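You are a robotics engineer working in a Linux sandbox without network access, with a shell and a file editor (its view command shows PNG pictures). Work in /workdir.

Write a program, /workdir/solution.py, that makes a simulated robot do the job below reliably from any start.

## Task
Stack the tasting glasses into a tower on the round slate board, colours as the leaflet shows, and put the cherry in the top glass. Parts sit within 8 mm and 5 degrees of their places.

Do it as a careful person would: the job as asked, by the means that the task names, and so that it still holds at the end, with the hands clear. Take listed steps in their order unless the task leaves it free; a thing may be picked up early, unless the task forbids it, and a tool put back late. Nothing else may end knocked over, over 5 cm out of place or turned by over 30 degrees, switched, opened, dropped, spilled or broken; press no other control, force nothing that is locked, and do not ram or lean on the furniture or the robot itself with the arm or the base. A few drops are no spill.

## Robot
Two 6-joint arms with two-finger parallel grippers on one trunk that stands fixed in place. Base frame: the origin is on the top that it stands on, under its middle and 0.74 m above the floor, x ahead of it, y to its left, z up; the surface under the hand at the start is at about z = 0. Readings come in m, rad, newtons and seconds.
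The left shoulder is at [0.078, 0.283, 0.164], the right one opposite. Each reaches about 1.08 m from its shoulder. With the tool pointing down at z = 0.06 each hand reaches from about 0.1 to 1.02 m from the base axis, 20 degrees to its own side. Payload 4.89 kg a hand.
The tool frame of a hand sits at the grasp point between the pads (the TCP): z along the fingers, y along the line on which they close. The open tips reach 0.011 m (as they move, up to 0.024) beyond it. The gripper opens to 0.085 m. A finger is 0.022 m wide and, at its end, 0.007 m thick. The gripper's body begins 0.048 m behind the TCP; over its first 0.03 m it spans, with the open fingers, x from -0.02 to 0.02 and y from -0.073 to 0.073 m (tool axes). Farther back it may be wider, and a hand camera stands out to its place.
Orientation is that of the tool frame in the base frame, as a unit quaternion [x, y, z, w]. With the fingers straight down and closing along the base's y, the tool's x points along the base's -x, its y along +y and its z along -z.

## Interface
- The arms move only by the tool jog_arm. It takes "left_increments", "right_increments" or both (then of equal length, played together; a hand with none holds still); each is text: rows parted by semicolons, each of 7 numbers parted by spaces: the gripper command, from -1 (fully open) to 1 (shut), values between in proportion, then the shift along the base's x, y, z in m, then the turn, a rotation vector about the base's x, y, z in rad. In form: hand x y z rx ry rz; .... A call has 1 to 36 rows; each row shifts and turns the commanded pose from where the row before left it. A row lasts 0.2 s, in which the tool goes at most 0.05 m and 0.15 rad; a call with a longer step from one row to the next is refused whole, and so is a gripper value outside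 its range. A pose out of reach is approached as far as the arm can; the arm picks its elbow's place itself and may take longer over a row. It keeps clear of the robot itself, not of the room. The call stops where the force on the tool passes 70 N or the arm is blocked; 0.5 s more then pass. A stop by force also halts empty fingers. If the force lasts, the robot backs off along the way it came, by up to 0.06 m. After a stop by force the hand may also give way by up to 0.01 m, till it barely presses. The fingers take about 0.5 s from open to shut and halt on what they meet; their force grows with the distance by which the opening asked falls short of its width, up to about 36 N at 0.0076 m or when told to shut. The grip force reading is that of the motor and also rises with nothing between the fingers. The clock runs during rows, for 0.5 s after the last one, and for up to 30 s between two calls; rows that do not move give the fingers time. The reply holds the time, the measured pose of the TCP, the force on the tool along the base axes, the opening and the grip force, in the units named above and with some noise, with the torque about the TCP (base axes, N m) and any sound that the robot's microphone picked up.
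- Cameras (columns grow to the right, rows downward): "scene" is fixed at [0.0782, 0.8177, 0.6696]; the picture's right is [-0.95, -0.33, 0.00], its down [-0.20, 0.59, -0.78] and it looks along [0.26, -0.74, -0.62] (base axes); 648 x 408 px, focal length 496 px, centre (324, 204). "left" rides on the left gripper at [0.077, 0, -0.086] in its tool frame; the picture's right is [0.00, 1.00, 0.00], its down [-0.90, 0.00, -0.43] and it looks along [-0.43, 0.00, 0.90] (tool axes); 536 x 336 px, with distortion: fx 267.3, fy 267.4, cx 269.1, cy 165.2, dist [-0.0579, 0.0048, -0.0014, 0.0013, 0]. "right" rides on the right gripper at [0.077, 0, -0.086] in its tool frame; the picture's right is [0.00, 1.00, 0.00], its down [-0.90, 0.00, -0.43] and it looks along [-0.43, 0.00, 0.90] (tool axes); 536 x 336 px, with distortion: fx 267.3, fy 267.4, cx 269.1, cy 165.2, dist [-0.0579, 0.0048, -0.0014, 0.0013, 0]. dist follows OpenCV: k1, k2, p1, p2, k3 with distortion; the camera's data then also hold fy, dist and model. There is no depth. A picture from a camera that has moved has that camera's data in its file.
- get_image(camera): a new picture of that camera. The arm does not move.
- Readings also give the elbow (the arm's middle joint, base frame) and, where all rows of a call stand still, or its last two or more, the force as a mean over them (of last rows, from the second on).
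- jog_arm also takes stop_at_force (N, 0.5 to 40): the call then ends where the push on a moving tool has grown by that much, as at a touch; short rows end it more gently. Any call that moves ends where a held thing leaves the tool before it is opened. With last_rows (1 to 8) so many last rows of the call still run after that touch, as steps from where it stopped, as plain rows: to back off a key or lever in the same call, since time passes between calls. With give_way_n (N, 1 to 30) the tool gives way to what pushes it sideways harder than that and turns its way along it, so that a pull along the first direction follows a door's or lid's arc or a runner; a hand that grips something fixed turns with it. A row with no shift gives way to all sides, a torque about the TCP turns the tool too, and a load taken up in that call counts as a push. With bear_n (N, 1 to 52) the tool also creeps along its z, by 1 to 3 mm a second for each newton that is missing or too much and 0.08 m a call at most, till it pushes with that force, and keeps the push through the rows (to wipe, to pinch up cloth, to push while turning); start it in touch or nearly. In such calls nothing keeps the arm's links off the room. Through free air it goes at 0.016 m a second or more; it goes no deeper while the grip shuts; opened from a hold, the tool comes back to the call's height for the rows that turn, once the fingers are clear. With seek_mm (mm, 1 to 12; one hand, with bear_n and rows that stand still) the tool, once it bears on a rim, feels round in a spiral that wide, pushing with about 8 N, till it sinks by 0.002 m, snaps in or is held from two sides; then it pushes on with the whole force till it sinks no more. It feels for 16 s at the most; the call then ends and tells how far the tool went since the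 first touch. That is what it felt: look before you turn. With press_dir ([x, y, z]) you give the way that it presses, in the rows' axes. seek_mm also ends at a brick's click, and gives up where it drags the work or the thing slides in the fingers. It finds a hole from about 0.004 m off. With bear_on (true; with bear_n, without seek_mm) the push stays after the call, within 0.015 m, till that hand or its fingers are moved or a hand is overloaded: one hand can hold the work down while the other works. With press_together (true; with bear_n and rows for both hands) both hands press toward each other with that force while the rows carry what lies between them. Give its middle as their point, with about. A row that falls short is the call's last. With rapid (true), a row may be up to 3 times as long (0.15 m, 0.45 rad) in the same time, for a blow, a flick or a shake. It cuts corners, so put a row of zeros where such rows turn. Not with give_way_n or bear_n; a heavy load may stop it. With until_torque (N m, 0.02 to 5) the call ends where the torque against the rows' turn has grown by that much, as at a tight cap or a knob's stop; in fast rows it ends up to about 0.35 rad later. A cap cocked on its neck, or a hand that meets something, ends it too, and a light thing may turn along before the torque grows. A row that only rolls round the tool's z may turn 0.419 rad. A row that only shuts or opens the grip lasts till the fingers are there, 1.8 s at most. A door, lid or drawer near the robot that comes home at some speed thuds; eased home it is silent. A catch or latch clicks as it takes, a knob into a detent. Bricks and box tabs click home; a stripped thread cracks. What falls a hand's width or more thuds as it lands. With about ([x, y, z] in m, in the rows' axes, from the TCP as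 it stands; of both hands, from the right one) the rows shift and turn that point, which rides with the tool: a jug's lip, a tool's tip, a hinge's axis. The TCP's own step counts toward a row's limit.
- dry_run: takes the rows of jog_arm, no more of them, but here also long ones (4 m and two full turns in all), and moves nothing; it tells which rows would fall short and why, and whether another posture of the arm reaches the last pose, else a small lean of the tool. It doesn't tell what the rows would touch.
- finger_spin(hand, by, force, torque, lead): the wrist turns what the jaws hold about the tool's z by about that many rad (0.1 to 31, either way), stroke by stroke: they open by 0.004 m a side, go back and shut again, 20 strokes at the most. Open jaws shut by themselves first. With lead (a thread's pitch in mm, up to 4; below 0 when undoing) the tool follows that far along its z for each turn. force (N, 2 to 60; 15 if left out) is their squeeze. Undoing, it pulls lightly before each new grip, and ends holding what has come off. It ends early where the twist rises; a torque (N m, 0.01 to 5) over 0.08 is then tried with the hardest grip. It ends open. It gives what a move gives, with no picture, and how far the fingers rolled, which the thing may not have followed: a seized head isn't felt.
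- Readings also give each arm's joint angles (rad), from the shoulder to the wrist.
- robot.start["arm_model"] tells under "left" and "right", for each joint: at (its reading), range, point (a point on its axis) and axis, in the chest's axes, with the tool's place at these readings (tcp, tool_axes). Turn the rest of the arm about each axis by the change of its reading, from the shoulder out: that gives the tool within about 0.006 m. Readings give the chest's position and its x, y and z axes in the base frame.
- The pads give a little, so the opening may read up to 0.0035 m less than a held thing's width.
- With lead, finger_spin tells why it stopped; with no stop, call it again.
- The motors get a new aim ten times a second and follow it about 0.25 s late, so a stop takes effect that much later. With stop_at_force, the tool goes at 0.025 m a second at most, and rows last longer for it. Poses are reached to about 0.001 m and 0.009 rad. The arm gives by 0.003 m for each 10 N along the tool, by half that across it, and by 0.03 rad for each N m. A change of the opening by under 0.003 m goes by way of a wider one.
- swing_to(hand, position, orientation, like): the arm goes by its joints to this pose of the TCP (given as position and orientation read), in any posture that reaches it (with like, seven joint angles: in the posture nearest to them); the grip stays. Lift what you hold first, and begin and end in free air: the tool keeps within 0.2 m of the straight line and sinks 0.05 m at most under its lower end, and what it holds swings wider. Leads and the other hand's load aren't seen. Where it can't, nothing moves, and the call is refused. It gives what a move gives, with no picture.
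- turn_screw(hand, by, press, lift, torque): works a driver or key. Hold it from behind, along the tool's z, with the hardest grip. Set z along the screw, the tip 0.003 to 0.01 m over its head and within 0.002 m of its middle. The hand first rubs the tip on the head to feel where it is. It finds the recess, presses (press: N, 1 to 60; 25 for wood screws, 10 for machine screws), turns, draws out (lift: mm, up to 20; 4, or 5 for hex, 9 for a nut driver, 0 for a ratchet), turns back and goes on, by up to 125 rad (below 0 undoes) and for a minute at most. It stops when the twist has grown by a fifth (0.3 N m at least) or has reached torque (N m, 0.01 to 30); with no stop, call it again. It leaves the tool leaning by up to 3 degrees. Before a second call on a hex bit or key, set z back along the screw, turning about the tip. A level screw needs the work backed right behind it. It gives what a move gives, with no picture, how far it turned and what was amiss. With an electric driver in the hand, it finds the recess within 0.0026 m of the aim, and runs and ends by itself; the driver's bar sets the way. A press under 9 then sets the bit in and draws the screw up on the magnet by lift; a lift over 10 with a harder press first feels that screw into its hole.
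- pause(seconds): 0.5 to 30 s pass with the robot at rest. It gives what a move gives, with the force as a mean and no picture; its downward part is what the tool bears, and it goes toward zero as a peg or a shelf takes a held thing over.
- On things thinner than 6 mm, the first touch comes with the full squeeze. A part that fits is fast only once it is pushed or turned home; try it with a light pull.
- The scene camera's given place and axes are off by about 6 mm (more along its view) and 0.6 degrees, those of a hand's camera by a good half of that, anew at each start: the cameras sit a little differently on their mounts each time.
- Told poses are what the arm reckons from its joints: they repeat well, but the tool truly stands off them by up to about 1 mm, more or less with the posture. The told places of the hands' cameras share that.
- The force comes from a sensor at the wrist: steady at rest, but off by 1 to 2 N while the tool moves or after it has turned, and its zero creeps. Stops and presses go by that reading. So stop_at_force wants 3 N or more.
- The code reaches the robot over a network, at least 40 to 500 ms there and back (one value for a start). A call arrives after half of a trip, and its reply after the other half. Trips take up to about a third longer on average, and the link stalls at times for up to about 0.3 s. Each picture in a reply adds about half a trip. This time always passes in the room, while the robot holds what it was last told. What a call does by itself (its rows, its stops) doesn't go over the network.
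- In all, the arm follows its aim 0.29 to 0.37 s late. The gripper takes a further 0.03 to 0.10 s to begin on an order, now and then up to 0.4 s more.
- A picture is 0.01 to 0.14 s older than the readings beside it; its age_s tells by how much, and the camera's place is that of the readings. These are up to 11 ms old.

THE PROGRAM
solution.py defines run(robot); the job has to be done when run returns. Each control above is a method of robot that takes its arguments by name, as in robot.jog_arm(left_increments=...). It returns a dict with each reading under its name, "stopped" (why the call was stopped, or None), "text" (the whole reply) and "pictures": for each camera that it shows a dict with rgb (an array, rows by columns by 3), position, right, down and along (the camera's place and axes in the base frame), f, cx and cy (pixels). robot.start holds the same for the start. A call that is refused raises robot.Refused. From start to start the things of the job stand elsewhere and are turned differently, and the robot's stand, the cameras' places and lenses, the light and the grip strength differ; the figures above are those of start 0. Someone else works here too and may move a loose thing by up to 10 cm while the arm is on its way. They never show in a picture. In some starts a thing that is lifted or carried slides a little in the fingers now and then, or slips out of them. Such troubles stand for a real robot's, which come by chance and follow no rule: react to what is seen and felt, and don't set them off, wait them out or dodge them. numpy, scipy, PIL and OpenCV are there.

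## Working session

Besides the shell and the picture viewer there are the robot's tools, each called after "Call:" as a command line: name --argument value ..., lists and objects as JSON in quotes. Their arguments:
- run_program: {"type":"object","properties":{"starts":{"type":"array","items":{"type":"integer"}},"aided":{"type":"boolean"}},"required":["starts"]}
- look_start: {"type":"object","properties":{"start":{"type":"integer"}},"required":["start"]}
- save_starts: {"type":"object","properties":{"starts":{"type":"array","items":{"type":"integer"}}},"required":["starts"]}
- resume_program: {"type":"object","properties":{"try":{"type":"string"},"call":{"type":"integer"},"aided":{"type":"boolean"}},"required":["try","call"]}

Start 0 reads:
time: 0.0
left_position: [0.5175, 0.3451, 0.3157]
left_orientation: [0.001, 1.0, 0.0, 0.0]
left_wrist_force: [0.0, 0.0, 0.0]
left_wrist_torque: [0.0, 0.0, 0.0]
left_width: 0.0851
left_grasp_force: 0.1
left_joint angles: [-0.131, -0.112, 0.0, 1.754, 1.644, 1.571, -0.131]
left_elbow: [0.0143, 0.4072, 0.586]
right_position: [0.6158, -0.2416, 0.2816]
right_orientation: [0.0, 1.0, 0.0, 0.0]
right_wrist_force: [0.0, 0.0, 0.0]
right_wrist_torque: [0.0, 0.0, 0.0]
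right_width: 0.0851
right_grasp_force: 0.0
right_joint angles: [0.079, 0.19, 0.0, 1.527, 1.717, 1.571, 0.079]
right_elbow: [0.1399, -0.4071, 0.581]
chest position: [-0.0001, 0.0001, 0.164]
chest axes: [[1.0, 0.0, 0.0], [0.0, 1.0, 0.0], [0.0, 0.0, 1.0]]
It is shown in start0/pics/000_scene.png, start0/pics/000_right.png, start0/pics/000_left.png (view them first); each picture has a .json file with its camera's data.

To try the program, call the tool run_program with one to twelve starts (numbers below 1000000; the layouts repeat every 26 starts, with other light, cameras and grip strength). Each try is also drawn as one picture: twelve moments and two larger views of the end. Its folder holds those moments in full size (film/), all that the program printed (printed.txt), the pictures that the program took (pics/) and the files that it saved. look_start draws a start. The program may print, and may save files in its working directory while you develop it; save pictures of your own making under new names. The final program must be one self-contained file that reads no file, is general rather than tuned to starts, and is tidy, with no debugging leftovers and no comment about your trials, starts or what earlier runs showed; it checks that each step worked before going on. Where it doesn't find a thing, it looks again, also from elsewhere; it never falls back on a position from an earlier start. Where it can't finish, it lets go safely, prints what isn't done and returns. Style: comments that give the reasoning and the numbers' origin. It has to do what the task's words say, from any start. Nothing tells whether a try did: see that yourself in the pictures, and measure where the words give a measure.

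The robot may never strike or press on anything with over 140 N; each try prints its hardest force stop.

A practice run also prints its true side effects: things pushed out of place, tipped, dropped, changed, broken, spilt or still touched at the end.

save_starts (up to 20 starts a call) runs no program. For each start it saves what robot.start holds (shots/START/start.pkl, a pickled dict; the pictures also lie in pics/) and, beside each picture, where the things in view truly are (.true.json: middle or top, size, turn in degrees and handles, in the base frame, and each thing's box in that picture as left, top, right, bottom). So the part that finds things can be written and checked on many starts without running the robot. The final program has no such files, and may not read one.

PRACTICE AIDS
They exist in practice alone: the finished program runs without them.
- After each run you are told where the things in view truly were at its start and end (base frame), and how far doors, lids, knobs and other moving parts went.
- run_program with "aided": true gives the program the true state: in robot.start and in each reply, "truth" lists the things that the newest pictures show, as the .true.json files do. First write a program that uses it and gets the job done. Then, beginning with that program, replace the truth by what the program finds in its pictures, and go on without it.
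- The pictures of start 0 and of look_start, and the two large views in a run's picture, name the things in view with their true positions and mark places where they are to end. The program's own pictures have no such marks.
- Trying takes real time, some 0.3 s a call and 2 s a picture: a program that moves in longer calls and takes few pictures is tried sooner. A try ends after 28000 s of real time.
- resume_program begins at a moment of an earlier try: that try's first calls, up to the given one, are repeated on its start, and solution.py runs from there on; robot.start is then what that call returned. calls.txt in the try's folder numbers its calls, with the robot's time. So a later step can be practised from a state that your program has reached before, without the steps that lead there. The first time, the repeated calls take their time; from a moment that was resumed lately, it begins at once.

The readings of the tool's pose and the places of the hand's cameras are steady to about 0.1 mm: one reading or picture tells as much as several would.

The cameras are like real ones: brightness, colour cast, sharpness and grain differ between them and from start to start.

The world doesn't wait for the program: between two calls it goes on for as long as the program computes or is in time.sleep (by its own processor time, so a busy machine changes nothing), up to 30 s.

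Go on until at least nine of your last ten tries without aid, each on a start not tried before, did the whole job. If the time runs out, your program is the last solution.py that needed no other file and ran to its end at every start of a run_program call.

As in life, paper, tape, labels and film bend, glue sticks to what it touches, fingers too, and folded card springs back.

```bash
cd /workdir && ls -laR . | head -50 && for f in start0/pics/*.json; do echo $f; cat $f; echo; done; nproc; free -g; python3 -c "import cv2, scipy, numpy; print(cv2.__version__, scipy.__version__, numpy.__version__)"; pip list 2>/dev/null
```

```text
.:
total 16
drwxr-xr-x  4 agent agent 4096 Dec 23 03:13 .
drwxr-xr-x 22 root  root  4096 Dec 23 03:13 ..
drwxr-xr-x  2 agent agent 4096 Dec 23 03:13 pics
drwxr-xr-x  3 agent agent 4096 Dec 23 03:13 start0

./pics:
total 8
drwxr-xr-x 2 agent agent 4096 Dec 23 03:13 .
drwxr-xr-x 4 agent agent 4096 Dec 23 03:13 ..

./start0:
total 12
drwxr-xr-x 3 agent agent 4096 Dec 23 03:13 .
drwxr-xr-x 4 agent agent 4096 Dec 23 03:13 ..
drwxr-xr-x 2 agent agent 4096 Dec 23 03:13 pics

./start0/pics:
total 896
drwxr-xr-x 2 agent agent   4096 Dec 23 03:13 .
drwxr-xr-x 3 agent agent   4096 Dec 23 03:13 ..
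-rw-r--r-- 1 agent agent    273 Jan  1  1970 000_left.json
-rw-r--r-- 1 agent agent 266837 Jan  1  1970 000_left.png
-rw-r--r-- 1 agent agent    277 Jan  1  1970 000_right.json
-rw-r--r-- 1 agent agent 198882 Jan  1  1970 000_right.png
-rw-r--r-- 1 agent agent    199 Jan  1  1970 000_scene.json
-rw-r--r-- 1 agent agent 423828 Jan  1  1970 000_scene.png
start0/pics/000_left.json
{"position": [0.4405, 0.3448, 0.4023], "right": [0.0021, 1.0, 0.0002], "down": [0.902, -0.0019, 0.4318], "along": [0.4318, -0.0007, -0.902], "f": 267.3, "cx": 269.1, "cy": 165.2, "fy": 267.4, "dist": [-0.0579, 0.0048, -0.0014, 0.0013, 0], "model": "radial", "age_s": 0.125}
start0/pics/000_right.json
{"position": [0.5393, -0.2421, 0.3699], "right": [0.0018, 1.0, -0.0001], "down": [0.9022, -0.0016, 0.4314], "along": [0.4314, -0.0008, -0.9022], "f": 267.3, "cx": 269.1, "cy": 165.2, "fy": 267.4, "dist": [-0.0579, 0.0048, -0.0014, 0.0013, 0], "model": "radial", "age_s": 0.133}
start0/pics/000_scene.json
{"position": [0.0782, 0.8177, 0.6696], "right": [-0.9451, -0.3269, 0.0], "down": [-0.2043, 0.5905, -0.7808], "along": [0.2552, -0.7379, -0.6248], "f": 495.5, "cx": 324.0, "cy": 204.0, "age_s": 0.121}
2
               total        used        free      shared  buff/cache   available
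Mem:               3           0           3           0           0           3
Swap:              0           0           0
4.12.0 1.16.1 2.3.5
```

View /workdir/start0/pics/000_scene.png

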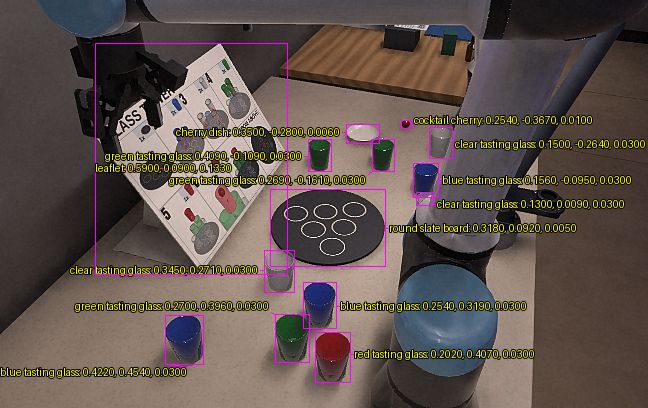

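View /workdir/start0/pics/000_right.png

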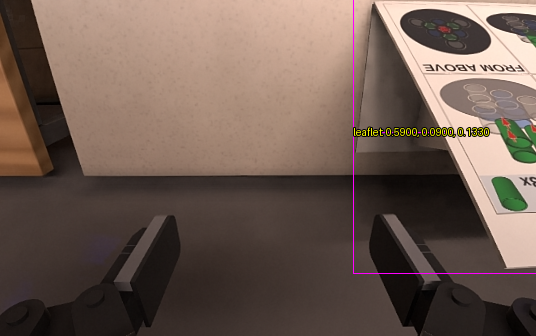

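View /workdir/start0/pics/000_left.png

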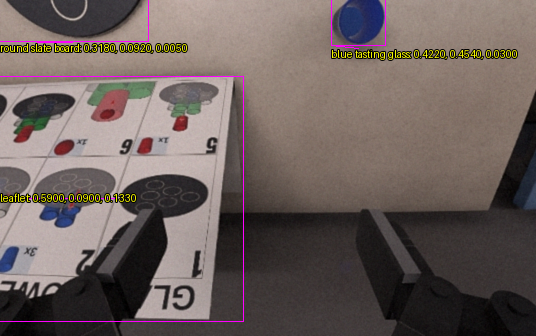

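Call:
save_starts --starts '[0,1,2,3,4,5,6,7,8,9,10,11,12,13,14,15,16,17,18,19]'

```text
shots/0: start.pkl, pics/000_scene.true.json, pics/000_right.true.json, pics/000_left.true.json
shots/1: start.pkl, pics/000_scene.true.json, pics/000_right.true.json, pics/000_left.true.json
shots/2: start.pkl, pics/000_scene.true.json, pics/000_right.true.json, pics/000_left.true.json
shots/3: start.pkl, pics/000_scene.true.json, pics/000_right.true.json, pics/000_left.true.json
shots/4: start.pkl, pics/000_scene.true.json, pics/000_right.true.json, pics/000_left.true.json
shots/5: start.pkl, pics/000_scene.true.json, pics/000_right.true.json, pics/000_left.true.json
shots/6: start.pkl, pics/000_scene.true.json, pics/000_right.true.json, pics/000_left.true.json
shots/7: start.pkl, pics/000_scene.true.json, pics/000_right.true.json, pics/000_left.true.json
shots/8: start.pkl, pics/000_scene.true.json, pics/000_right.true.json, pics/000_left.true.json
shots/9: start.pkl, pics/000_scene.true.json, pics/000_right.true.json, pics/000_left.true.json
shots/10: start.pkl, pics/000_scene.true.json, pics/000_right.true.json, pics/000_left.true.json
shots/11: start.pkl, pics/000_scene.true.json, pics/000_right.true.json, pics/000_left.true.json
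shots/12: start.pkl, pics/000_scene.true.json, pics/000_right.true.json, pics/000_left.true.json
shots/13: start.pkl, pics/000_scene.true.json, pics/000_right.true.json, pics/000_left.true.json
shots/14: start.pkl, pics/000_scene.true.json, pics/000_right.true.json, pics/000_left.true.json
shots/15: start.pkl, pics/000_scene.true.json, pics/000_right.true.json, pics/000_left.true.json
shots/16: start.pkl, pics/000_scene.true.json, pics/000_right.true.json, pics/000_left.true.json
shots/17: start.pkl, pics/000_scene.true.json, pics/000_right.true.json, pics/000_left.true.json
shots/18: start.pkl, pics/000_scene.true.json, pics/000_right.true.json, pics/000_left.true.json
shots/19: start.pkl, pics/000_scene.true.json, pics/000_right.true.json, pics/000_left.true.json
```

Call:
look_start --start 1

```text
time: 0.0
left_position: [0.6139, 0.4241, 0.3219]
left_orientation: [0.0, 1.0, -0.001, 0.0]
left_wrist_force: [0.0, 0.0, 0.0]
left_wrist_torque: [0.0, 0.0, 0.0]
left_width: 0.0851
left_grasp_force: 0.2
left_joint angles: [-0.253, 0.108, 0.0, 1.52, 1.628, 1.569, -0.253]
left_elbow: [0.1061, 0.4251, 0.5872]
right_position: [0.5336, -0.1735, 0.3134]
right_orientation: [0.0, 1.0, 0.0, 0.0]
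right_wrist_force: [0.0, 0.0, 0.0]
right_wrist_torque: [0.0, 0.0, 0.0]
right_width: 0.0851
right_grasp_force: 0.0
right_joint angles: [0.227, 0.063, 0.0, 1.592, 1.653, 1.571, 0.227]
right_elbow: [0.084, -0.407, 0.588]
chest position: [0.0, 0.0001, 0.1642]
chest axes: [[1.0, 0.0, 0.0], [0.0, 1.0, 0.0], [0.0, 0.0, 1.0]]
pictures: runs/002_start1/pics/000_scene.png, runs/002_start1/pics/000_right.png, runs/002_start1/pics/000_left.png
```

Call:
save_starts --starts '[20,21,22,23,24,25,26,27,28,29,30,31,32,33,34,35,36,37,38,39]'

```text
shots/20: start.pkl, pics/000_scene.true.json, pics/000_right.true.json, pics/000_left.true.json
shots/21: start.pkl, pics/000_scene.true.json, pics/000_right.true.json, pics/000_left.true.json
shots/22: start.pkl, pics/000_scene.true.json, pics/000_right.true.json, pics/000_left.true.json
shots/23: start.pkl, pics/000_scene.true.json, pics/000_right.true.json, pics/000_left.true.json
shots/24: start.pkl, pics/000_scene.true.json, pics/000_right.true.json, pics/000_left.true.json
shots/25: start.pkl, pics/000_scene.true.json, pics/000_right.true.json, pics/000_left.true.json
shots/26: start.pkl, pics/000_scene.true.json, pics/000_right.true.json, pics/000_left.true.json
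shots/27: start.pkl, pics/000_scene.true.json, pics/000_right.true.json, pics/000_left.true.json
shots/28: start.pkl, pics/000_scene.true.json, pics/000_right.true.json, pics/000_left.true.json
shots/29: start.pkl, pics/000_scene.true.json, pics/000_right.true.json, pics/000_left.true.json
shots/30: start.pkl, pics/000_scene.true.json, pics/000_right.true.json, pics/000_left.true.json
shots/31: start.pkl, pics/000_scene.true.json, pics/000_right.true.json, pics/000_left.true.json
shots/32: start.pkl, pics/000_scene.true.json, pics/000_right.true.json, pics/000_left.true.json
shots/33: start.pkl, pics/000_scene.true.json, pics/000_right.true.json, pics/000_left.true.json
shots/34: start.pkl, pics/000_scene.true.json, pics/000_right.true.json, pics/000_left.true.json
shots/35: start.pkl, pics/000_scene.true.json, pics/000_right.true.json, pics/000_left.true.json
shots/36: start.pkl, pics/000_scene.true.json, pics/000_right.true.json, pics/000_left.true.json
shots/37: start.pkl, pics/000_scene.true.json, pics/000_right.true.json, pics/000_left.true.json
shots/38: start.pkl, pics/000_scene.true.json, pics/000_right.true.json, pics/000_left.true.json
shots/39: start.pkl, pics/000_scene.true.json, pics/000_right.true.json, pics/000_left.true.json
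```

```bash
cd /workdir && ls shots/0 shots/0/pics && cat shots/0/pics/000_scene.true.json && python3 -c "
import pickle
d=pickle.load(open('shots/0/start.pkl','rb'))
for k,v in d.items():
    if k=='pictures':
        for c,p in v.items(): print(c,{a:(b if a!='rgb' else b.shape) for a,b in p.items()})
    else: print(k,repr(v))
"
```

```text
shots/0:
pics
start.pkl

shots/0/pics:
000_left.json
000_left.png
000_left.true.json
000_right.json
000_right.png
000_right.true.json
000_scene.json
000_scene.png
000_scene.true.json
{"time_s": 0.0, "things": [{"name": "round slate board", "centre": [0.318, 0.092, 0.005], "size": [0.234, 0.234, 0.009], "yaw": -93.0, "tilt": 0, "foot_top_z": [0.0, 0.009], "box": [270, 189, 385, 266]}, {"name": "blue tasting glass", "centre": [0.422, 0.454, 0.03], "size": [0.052, 0.052, 0.06], "yaw": 90.0, "tilt": 0, "foot_top_z": [0.0, 0.06], "box": [165, 315, 203, 364]}, {"name": "blue tasting glass", "centre": [0.156, -0.095, 0.03], "size": [0.052, 0.052, 0.06], "yaw": -86.0, "tilt": 0, "foot_top_z": [0.0, 0.06], "box": [413, 163, 438, 197]}, {"name": "blue tasting glass", "centre": [0.254, 0.319, 0.03], "size": [0.052, 0.052, 0.06], "yaw": -73.0, "tilt": 0, "foot_top_z": [0.0, 0.06], "box": [303, 282, 336, 328]}, {"name": "clear tasting glass", "centre": [0.13, 0.009, 0.03], "size": [0.052, 0.052, 0.06], "yaw": 33.0, "tilt": 0, "foot_top_z": [0.0, 0.06], "box": [416, 192, 433, 205]}, {"name": "clear tasting glass", "centre": [0.345, 0.271, 0.03], "size": [0.052, 0.052, 0.06], "yaw": -95.0, "tilt": 0, "foot_top_z": [0.0, 0.06], "box": [264, 250, 294, 292]}, {"name": "clear tasting glass", "centre": [0.15, -0.264, 0.03], "size": [0.052, 0.052, 0.06], "yaw": -5.0, "tilt": 0, "foot_top_z": [0.0, 0.06], "box": [429, 127, 452, 158]}, {"name": "green tasting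 glass", "centre": [0.269, -0.161, 0.03], "size": [0.052, 0.052, 0.06], "yaw": 24.0, "tilt": 0, "foot_top_z": [0.0, 0.06], "box": [372, 139, 394, 171]}, {"name": "green tasting glass", "centre": [0.27, 0.396, 0.03], "size": [0.052, 0.052, 0.06], "yaw": -1.0, "tilt": 0, "foot_top_z": [0.0, 0.06], "box": [275, 314, 309, 362]}, {"name": "green tasting glass", "centre": [0.409, -0.109, 0.03], "size": [0.052, 0.052, 0.06], "yaw": 16.0, "tilt": 0, "foot_top_z": [0.0, 0.06], "box": [308, 139, 331, 171]}, {"name": "red tasting glass", "centre": [0.202, 0.407, 0.03], "size": [0.052, 0.052, 0.06], "yaw": 0.0, "tilt": 0, "foot_top_z": [0.0, 0.06], "box": [315, 332, 350, 382]}, {"name": "cocktail cherry", "centre": [0.254, -0.367, 0.01], "size": [0.023, 0.023, 0.02], "yaw": -101.0, "tilt": 0, "foot_top_z": [0.0, 0.02], "box": [401, 120, 410, 128]}, {"name": "leaflet", "centre": [0.59, 0.09, 0.133], "size": [0.42, 0.193, 0.265], "yaw": -89.0, "tilt": 0, "foot_top_z": [0.0, 0.265], "box": [95, 43, 287, 274]}, {"name": "cherry dish", "centre": [0.35, -0.28, 0.006], "size": [0.086, 0.084, 0.013], "yaw": -90.0, "tilt": 0, "foot_top_z": [0.0, 0.013], "box": [346, 124, 379, 143]}]}stopped None
text 'time: 0.0\nleft_position: [0.5175, 0.3451, 0.3157]\nleft_orientation: [0.001, 1.0, 0.0, 0.0]\nleft_wrist_force: [0.0, 0.0, 0.0]\nleft_wrist_torque: [0.0, 0.0, 0.0]\nleft_width: 0.0851\nleft_grasp_force: 0.1\nleft_joint angles: [-0.131, -0.112, 0.0, 1.754, 1.644, 1.571, -0.131]\nleft_elbow: [0.0143, 0.4072, 0.586]\nright_position: [0.6158, -0.2416, 0.2816]\nright_orientation: [0.0, 1.0, 0.0, 0.0]\nright_wrist_force: [0.0, 0.0, 0.0]\nright_wrist_torque: [0.0, 0.0, 0.0]\nright_width: 0.0851\nright_grasp_force: 0.0\nright_joint angles: [0.079, 0.19, 0.0, 1.527, 1.717, 1.571, 0.079]\nright_elbow: [0.1399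, -0.4071, 0.581]\nchest position: [-0.0001, 0.0001, 0.164]\nchest axes: [[1.0, 0.0, 0.0], [0.0, 1.0, 0.0], [0.0, 0.0, 1.0]]'
time 0.0
left_position [0.5175, 0.3451, 0.3157]
left_orientation [0.001, 1.0, 0.0, 0.0]
left_wrist_force [0.0, 0.0, 0.0]
left_wrist_torque [0.0, 0.0, 0.0]
left_width 0.0851
left_grasp_force 0.1
left_joint angles [-0.131, -0.112, 0.0, 1.754, 1.644, 1.571, -0.131]
left_elbow [0.0143, 0.4072, 0.586]
right_position [0.6158, -0.2416, 0.2816]
right_orientation [0.0, 1.0, 0.0, 0.0]
right_wrist_force [0.0, 0.0, 0.0]
right_wrist_torque [0.0, 0.0, 0.0]
right_width 0.0851
right_grasp_force 0.0
right_joint angles [0.079, 0.19, 0.0, 1.527, 1.717, 1.571, 0.079]
right_elbow [0.1399, -0.4071, 0.581]
chest position [-0.0001, 0.0001, 0.164]
chest axes [[1.0, 0.0, 0.0], [0.0, 1.0, 0.0], [0.0, 0.0, 1.0]]
scene {'position': array([0.0782, 0.8177, 0.6696]), 'right': array([-0.9451, -0.3269,  0.    ]), 'down': array([-0.2043,  0.5905, -0.7808]), 'along': array([ 0.2552, -0.7379, -0.6248]), 'f': 495.5, 'cx': 324.0, 'cy': 204.0, 'age_s': 0.121, 'rgb': (408, 648, 3)}
right {'position': array([ 0.5393, -0.2421,  0.3699]), 'right': array([ 1.8e-03,  1.0e+00, -1.0e-04]), 'down': array([ 0.9022, -0.0016,  0.4314]), 'along': array([ 4.314e-01, -8.000e-04, -9.022e-01]), 'f': 267.3, 'cx': 269.1, 'cy': 165.2, 'fy': 267.4, 'dist': array([-0.0579,  0.0048, -0.0014,  0.0013,  0.    ]), 'model': 'radial', 'age_s': 0.133, 'rgb': (336, 536, 3)}
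left {'position': array([0.4405, 0.3448, 0.4023]), 'right': array([2.1e-03, 1.0e+00, 2.0e-04]), 'down': array([ 0.902 , -0.0019,  0.4318]), 'along': array([ 4.318e-01, -7.000e-04, -9.020e-01]), 'f': 267.3, 'cx': 269.1, 'cy': 165.2, 'fy': 267.4, 'dist': array([-0.0579,  0.0048, -0.0014,  0.0013,  0.    ]), 'model': 'radial', 'age_s': 0.125, 'rgb': (336, 536, 3)}
arm_model {'left': {'at': [-0.13038, -0.11118, 0.0, 1.75493, 1.64427, 1.57115, -0.1316], 'range': [[-2.96706, 2.96706], [-1.65806, 1.95477], [0.0, 0.0], [0.03491, 2.86234], [-1.15192, 4.76475], [-2.96706, 2.96706], [-3.05433, 3.05433]], 'point': [[0.06, 0.42, 0.0], [0.078, 0.2832, 0.0], [0.078, 0.2832, 0.0], [0.0141, 0.4069, 0.4224], [0.4018, 0.4578, 0.3939], [0.4183, 0.3319, 0.3939], [0.5175, 0.3449, 0.2939]], 'axis': [[0.0, 0.0, -1.0], [-0.1301, 0.9915, 0.0], [0.0, 0.0, 0.0], [-0.1301, 0.9915, 0.0], [0.1301, -0.9915, 0.0], [0.9915, 0.1301, 0.0005], [-0.0005, -0.0004, 1.0]], 'slides': [False, False, False, False, False, False, False], 'tcp': [0.5176, 0.345, 0.1519], 'tool_axes': [[-1.0, 0.0011, -0.0005], [0.0011, 1.0, 0.0004], [0.0005, 0.0004, -1.0]]}, 'right': {'at': [0.07871, 0.19024, 0.0, 1.52786, 1.7181, 1.5708, 0.07889], 'range': [[-2.96706, 2.96706], [-1.65806, 1.95477], [0.0, 0.0], [0.03491, 2.86234], [-1.15192, 4.76475], [-2.96706, 2.96706], [-3.05433, 3.05433]], 'point': [[0.06, -0.42, 0.0], [0.0491, -0.2824, 0.0], [0.0491, -0.2824, 0.0], [0.1396, -0.4067, 0.4174], [0.5261, -0.3762, 0.3598], [0.5161, -0.2496, 0.3598], [0.6158, -0.2417, 0.2598]], 'axis': [[0.0, 0.0, 1.0], [-0.0787, 0.9969, 0.0], [0.0, 0.0, 0.0], [-0.0787, 0.9969, 0.0], [0.0787, -0.9969, 0.0], [-0.9969, -0.0787, 0.0], [0.0, 0.0, -1.0]], 'slides': [False, False, False, False, False, False, False], 'tcp': [0.6158, -0.2417, 0.1178], 'tool_axes':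 [[-1.0, 0.0002, 0.0], [0.0002, 1.0, 0.0], [0.0, 0.0, -1.0]]}}
```

View /workdir/runs/002_start1/pics/000_scene.png

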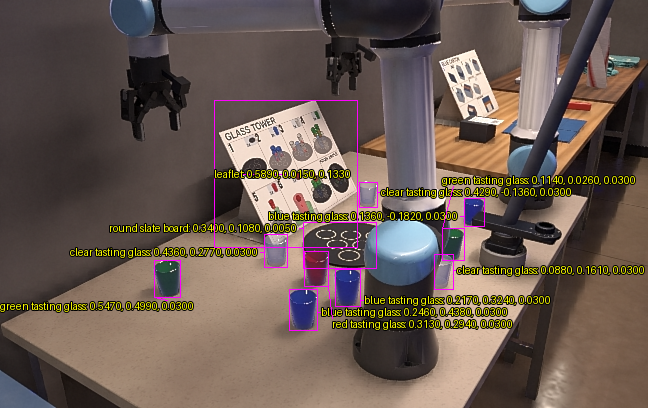

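```bash
cd /workdir && mkdir -p dev my && cat > dev/layouts.py <<'E'
import json,glob,pickle,numpy as np,cv2
tiles=[]
for s in range(40):
    th={}
    for f in glob.glob(f'shots/{s}/pics/*.true.json'):
        for t in json.load(open(f))['things']:
            th[(t['name'],tuple(t['centre']))]=t
    d=pickle.load(open(f'shots/{s}/start.pkl','rb'))
    g=[t for t in th.values() if 'glass' in t['name']]
    from collections import Counter
    print(s,dict(Counter(t['name'].split()[0] for t in g)),set(tuple(t['size']) for t in g),' | '.join(f"{t['name'][-6:]} {t['centre']} {t['size']} {t['yaw']}" for t in sorted(th.values(),key=lambda t:t['name']) if 'glass' not in t['name']))
    tiles.append(cv2.resize(d['scene']['rgb'][...,::-1],(486,306),interpolation=cv2.INTER_AREA))
for k in range(2):
    cv2.imwrite(f'my/sheet{k}.jpg',np.vstack([np.hstack(tiles[k*16+r*4:k*16+r*4+4]) for r in range(4)]))
E
python3 dev/layouts.py
```

```text
0 {'blue': 3, 'clear': 3, 'green': 3, 'red': 1} {(0.052, 0.052, 0.06)} y dish [0.35, -0.28, 0.006] [0.086, 0.084, 0.013] -90.0 | cherry [0.254, -0.367, 0.01] [0.023, 0.023, 0.02] -101.0 | eaflet [0.59, 0.09, 0.133] [0.42, 0.193, 0.265] -89.0 |  board [0.318, 0.092, 0.005] [0.234, 0.234, 0.009] -93.0Traceback (most recent call last):
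  File "/workdir/dev/layouts.py", line 12, in <module>
    tiles.append(cv2.resize(d['scene']['rgb'][...,::-1],(486,306),interpolation=cv2.INTER_AREA))
                            ~^^^^^^^^^
KeyError: 'scene'
```

View /workdir/my/sheet0.jpg

```text
The path /workdir/my/sheet0.jpg does not exist. Please provide a valid path.
```

```bash
cd /workdir && sed -i "s/d\['scene'\]/d['pictures']['scene']/" dev/layouts.py && python3 dev/layouts.py | sed 's/, /,/g; s/0\././g'
```

```text
0 {'blue': 3,'clear': 3,'green': 3,'red': 1} {(.052,.052,.06)} y dish [.35,-.28,.006] [.086,.084,.013] -9.0 | cherry [.254,-.367,.01] [.023,.023,.02] -101.0 | eaflet [.59,.09,.133] [.42,.193,.265] -89.0 |  board [.318,.092,.005] [.234,.234,.009] -93.0
1 {'blue': 3,'clear': 3,'green': 2,'red': 1} {(.052,.052,.06)} y dish [.35,-.28,.006] [.086,.084,.013] -9.0 | eaflet [.589,.015,.133] [.42,.193,.265] -89.0 |  board [.34,.108,.005] [.234,.234,.009] -91.0
2 {'blue': 2,'clear': 3,'green': 3,'red': 1} {(.052,.052,.06)} y dish [.35,-.38,.006] [.086,.084,.013] -9.0 | cherry [.179,-.156,.01] [.023,.023,.02] -121.0 | eaflet [.594,-.077,.133] [.42,.193,.265] -9.0 |  board [.275,.027,.005] [.234,.234,.009] -82.0
3 {'blue': 3,'clear': 3,'green': 3,'red': 1} {(.052,.052,.06)} y dish [.35,-.38,.006] [.086,.084,.013] -9.0 | eaflet [.606,.008,.133] [.42,.193,.265] -89.0 |  board [.337,-.005,.005] [.234,.234,.009] -89.0
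4 {'blue': 3,'clear': 3,'green': 3,'red': 1} {(.052,.052,.06)} y dish [.35,-.28,.006] [.086,.084,.013] -9.0 | cherry [.257,-.223,.01] [.023,.023,.02] -25.0 | eaflet [.585,.089,.133] [.42,.193,.265] -87.0 |  board [.31,.11,.005] [.234,.234,.009] -9.0
5 {'blue': 2,'clear': 3,'green': 3,'red': 1} {(.052,.052,.06)} y dish [.3,-.33,.006] [.086,.084,.013] -9.0 | cherry [.257,-.452,.01] [.023,.023,.02] 93.0 | eaflet [.549,-.03,.133] [.42,.193,.265] -91.0 |  board [.289,.045,.005] [.234,.234,.009] 177.0
6 {'blue': 3,'clear': 3,'green': 2,'red': 1} {(.052,.052,.06)} y dish [.35,-.38,.006] [.086,.084,.013] -9.0 | cherry [.433,-.446,.01] [.023,.023,.02] -1.0 | eaflet [.598,-.06,.133] [.42,.193,.265] -93.0 |  board [.317,.035,.005] [.234,.234,.009] -92.0
7 {'blue': 3,'clear': 3,'green': 3,'red': 1} {(.052,.052,.06)} y dish [.35,-.38,.006] [.086,.084,.013] -9.0 | cherry [.487,-.277,.01] [.023,.023,.02] -29.0 | eaflet [.602,-.009,.133] [.42,.193,.265] -94.0 |  board [.247,-.038,.005] [.234,.234,.009] -87.0
8 {'blue': 2,'clear': 2,'green': 3,'red': 1} {(.052,.052,.06)} y dish [.35,-.28,.006] [.086,.084,.013] -9.0 | eaflet [.595,.162,.133] [.42,.193,.265] -86.0 |  board [.264,.086,.005] [.234,.234,.009] -81.0
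9 {'blue': 3,'clear': 3,'green': 3,'red': 1} {(.052,.052,.06)} y dish [.35,-.43,.006] [.086,.084,.013] -9.0 | cherry [.324,-.339,.01] [.023,.023,.02] -154.0 | eaflet [.596,-.085,.133] [.42,.193,.265] -87.0 |  board [.318,-.064,.005] [.234,.234,.009] -79.0
10 {'blue': 2,'clear': 3,'green': 3,'red': 1} {(.052,.052,.06)} y dish [.35,-.33,.006] [.086,.084,.013] -9.0 | eaflet [.565,-.014,.133] [.42,.193,.265] -97.0 |  board [.29,.085,.005] [.234,.234,.009] -91.0
11 {'blue': 3,'clear': 3,'green': 3,'red': 1} {(.052,.052,.06)} y dish [.35,-.28,.006] [.086,.084,.013] -9.0 | eaflet [.594,.041,.133] [.42,.193,.265] -9.0 |  board [.232,.163,.005] [.234,.234,.009] 178.0
12 {'blue': 3,'clear': 3,'green': 3,'red': 1} {(.052,.052,.06)} y dish [.35,-.28,.006] [.086,.084,.013] -9.0 | cherry [.528,-.228,.01] [.023,.023,.02] -26.0 | eaflet [.589,.183,.133] [.42,.193,.265] -96.0 |  board [.248,.103,.005] [.234,.234,.009] -1.0
13 {'blue': 3,'clear': 3,'green': 2,'red': 1} {(.052,.052,.06)} y dish [.35,-.43,.006] [.086,.084,.013] -9.0 | cherry [.252,-.24,.01] [.023,.023,.02] -176.0 | eaflet [.607,-.011,.133] [.42,.193,.265] -87.0 |  board [.229,-.028,.005] [.234,.234,.009] -7.0
14 {'blue': 3,'clear': 3,'green': 3,'red': 1} {(.052,.052,.06)} y dish [.35,-.38,.006] [.086,.084,.013] -9.0 | cherry [.4,-.423,.01] [.023,.023,.02] -5.0 | eaflet [.57,.014,.133] [.42,.193,.265] -96.0 |  board [.287,.017,.005] [.234,.234,.009] -86.0
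15 {'blue': 3,'clear': 2,'green': 3,'red': 1} {(.052,.052,.06)} y dish [.35,-.28,.006] [.086,.084,.013] -9.0 | cherry [.409,-.053,.01] [.023,.023,.02] 4.0 | eaflet [.611,.086,.133] [.42,.193,.265] -91.0 |  board [.174,.168,.005] [.234,.234,.009] 2.0
16 {'blue': 3,'clear': 1,'green': 3,'red': 1} {(.052,.052,.06)} y dish [.35,-.28,.006] [.086,.084,.013] -9.0 | eaflet [.602,.109,.133] [.42,.193,.265] -88.0 |  board [.31,.11,.005] [.234,.234,.009] -9.0
17 {'blue': 2,'clear': 2,'green': 3,'red': 1} {(.052,.052,.06)} y dish [.35,-.28,.006] [.086,.084,.013] -9.0 | eaflet [.587,.136,.133] [.42,.193,.265] -88.0 |  board [.299,.109,.005] [.234,.234,.009] -98.0
18 {'blue': 3,'clear': 3,'green': 3,'red': 1} {(.052,.052,.06)} y dish [.35,-.38,.006] [.086,.084,.013] -9.0 | cherry [.5,-.243,.01] [.023,.023,.02] 65.0 | eaflet [.602,.087,.133] [.42,.193,.265] -9.0 |  board [.346,.001,.005] [.234,.234,.009] -9.0
19 {'blue': 3,'clear': 3,'green': 3,'red': 1} {(.052,.052,.06)} y dish [.35,-.43,.006] [.086,.084,.013] -9.0 | eaflet [.573,-.028,.133] [.42,.193,.265] -92.0 |  board [.325,-.082,.005] [.234,.234,.009] -95.0
20 {'blue': 2,'clear': 3,'green': 2,'red': 1} {(.052,.052,.06)} y dish [.35,-.33,.006] [.086,.084,.013] -9.0 | cherry [.219,-.302,.01] [.023,.023,.02] 152.0 | eaflet [.603,.068,.133] [.42,.193,.265] -9.0 |  board [.31,.06,.005] [.234,.234,.009] -9.0
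21 {'blue': 2,'clear': 2,'green': 3} {(.052,.052,.06)} y dish [.35,-.28,.006] [.086,.084,.013] -9.0 | cherry [.256,-.163,.01] [.023,.023,.02] 114.0 | eaflet [.594,.213,.133] [.42,.193,.265] -88.0 |  board [.195,.107,.005] [.234,.234,.009] 18.0
22 {'blue': 3,'clear': 3,'green': 3,'red': 1} {(.052,.052,.06)} y dish [.35,-.28,.006] [.086,.084,.013] -9.0 | cherry [.385,-.142,.01] [.023,.023,.02] -114.0 | eaflet [.609,.198,.133] [.42,.193,.265] -91.0 |  board [.31,.11,.005] [.234,.234,.009] -9.0
23 {'blue': 3,'clear': 3,'green': 3,'red': 1} {(.052,.052,.06)} y dish [.35,-.38,.006] [.086,.084,.013] -9.0 | cherry [.211,-.156,.01] [.023,.023,.02] 116.0 | eaflet [.588,-.003,.133] [.42,.193,.265] -9.0 |  board [.244,.024,.005] [.234,.234,.009] -5.0
24 {'blue': 2,'clear': 3,'green': 3,'red': 1} {(.052,.052,.06)} y dish [.35,-.28,.006] [.086,.084,.013] -9.0 | cherry [.294,-.379,.01] [.023,.023,.02] -138.0 | eaflet [.605,.119,.133] [.42,.193,.265] -89.0 |  board [.343,.1,.005] [.234,.234,.009] 5.0
25 {'blue': 2,'clear': 3,'green': 3,'red': 1} {(.052,.052,.06)} y dish [.35,-.38,.006] [.086,.084,.013] -9.0 | cherry [.397,-.297,.01] [.023,.023,.02] -144.0 | eaflet [.582,-.021,.133] [.42,.193,.265] -92.0 |  board [.331,-.034,.005] [.234,.234,.009] -94.0
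26 {'blue': 3,'clear': 2,'green': 2,'red': 1} {(.052,.052,.06)} eaflet [.59,.09,.133] [.42,.193,.265] -89.0 |  board [.318,.092,.005] [.234,.234,.009] -93.0
27 {'blue': 2,'clear': 3,'green': 3,'red': 1} {(.052,.052,.06)} y dish [.35,-.28,.006] [.086,.084,.013] -9.0 | cherry [.141,-.26,.01] [.023,.023,.02] 34.0 | eaflet [.589,.015,.133] [.42,.193,.265] -89.0 |  board [.34,.108,.005] [.234,.234,.009] -91.0
28 {'blue': 3,'clear': 3,'green': 3,'red': 1} {(.052,.052,.06)} y dish [.35,-.38,.006] [.086,.084,.013] -9.0 | eaflet [.594,-.077,.133] [.42,.193,.265] -9.0 |  board [.275,.027,.005] [.234,.234,.009] -82.0
29 {'blue': 3,'clear': 3,'green': 2,'red': 1} {(.052,.052,.06)} y dish [.35,-.38,.006] [.086,.084,.013] -9.0 | cherry [.33,-.458,.01] [.023,.023,.02] 162.0 | eaflet [.606,.008,.133] [.42,.193,.265] -89.0 |  board [.337,-.005,.005] [.234,.234,.009] -89.0
30 {'blue': 3,'clear': 3,'green': 3,'red': 1} {(.052,.052,.06)} y dish [.35,-.28,.006] [.086,.084,.013] -9.0 | cherry [.257,-.223,.01] [.023,.023,.02] -25.0 | eaflet [.585,.089,.133] [.42,.193,.265] -87.0 |  board [.31,.11,.005] [.234,.234,.009] -9.0
31 {'blue': 2,'clear': 3,'green': 3,'red': 1} {(.052,.052,.06)} y dish [.3,-.33,.006] [.086,.084,.013] -9.0 | cherry [.257,-.452,.01] [.023,.023,.02] 93.0 | eaflet [.549,-.03,.133] [.42,.193,.265] -91.0 |  board [.289,.045,.005] [.234,.234,.009] 177.0
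32 {'blue': 3,'clear': 2,'green': 3,'red': 1} {(.052,.052,.06)} y dish [.35,-.38,.006] [.086,.084,.013] -9.0 | cherry [.433,-.446,.01] [.023,.023,.02] -1.0 | eaflet [.598,-.06,.133] [.42,.193,.265] -93.0 |  board [.317,.035,.005] [.234,.234,.009] -92.0
33 {'blue': 1,'clear': 3,'green': 3,'red': 1} {(.052,.052,.06)} y dish [.35,-.38,.006] [.086,.084,.013] -9.0 | cherry [.487,-.277,.01] [.023,.023,.02] -29.0 | eaflet [.602,-.009,.133] [.42,.193,.265] -94.0 |  board [.247,-.038,.005] [.234,.234,.009] -87.0
34 {'blue': 3,'clear': 2,'green': 1,'red': 1} {(.052,.052,.06)} y dish [.35,-.28,.006] [.086,.084,.013] -9.0 | eaflet [.595,.162,.133] [.42,.193,.265] -86.0 |  board [.264,.086,.005] [.234,.234,.009] -81.0
35 {'blue': 2,'clear': 3,'green': 2} {(.052,.052,.06)} y dish [.35,-.43,.006] [.086,.084,.013] -9.0 | eaflet [.596,-.085,.133] [.42,.193,.265] -87.0 |  board [.318,-.064,.005] [.234,.234,.009] -79.0
36 {'blue': 3,'clear': 3,'green': 3,'red': 1} {(.052,.052,.06)} cherry [.218,-.249,.01] [.023,.023,.02] -76.0 | eaflet [.565,-.014,.133] [.42,.193,.265] -97.0 |  board [.29,.085,.005] [.234,.234,.009] -91.0
37 {'blue': 3,'clear': 2,'green': 3,'red': 1} {(.052,.052,.06)} cherry [.238,-.136,.01] [.023,.023,.02] 3.0 | eaflet [.594,.041,.133] [.42,.193,.265] -9.0 |  board [.232,.163,.005] [.234,.234,.009] 178.0
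38 {'blue': 3,'clear': 3,'green': 2,'red': 1} {(.052,.052,.06)} y dish [.35,-.28,.006] [.086,.084,.013] -9.0 | cherry [.528,-.228,.01] [.023,.023,.02] -26.0 | eaflet [.589,.183,.133] [.42,.193,.265] -96.0 |  board [.248,.103,.005] [.234,.234,.009] -1.0
39 {'blue': 3,'clear': 2,'green': 3,'red': 1} {(.052,.052,.06)} cherry [.252,-.24,.01] [.023,.023,.02] -176.0 | eaflet [.607,-.011,.133] [.42,.193,.265] -87.0 |  board [.229,-.028,.005] [.234,.234,.009] -7.0
```

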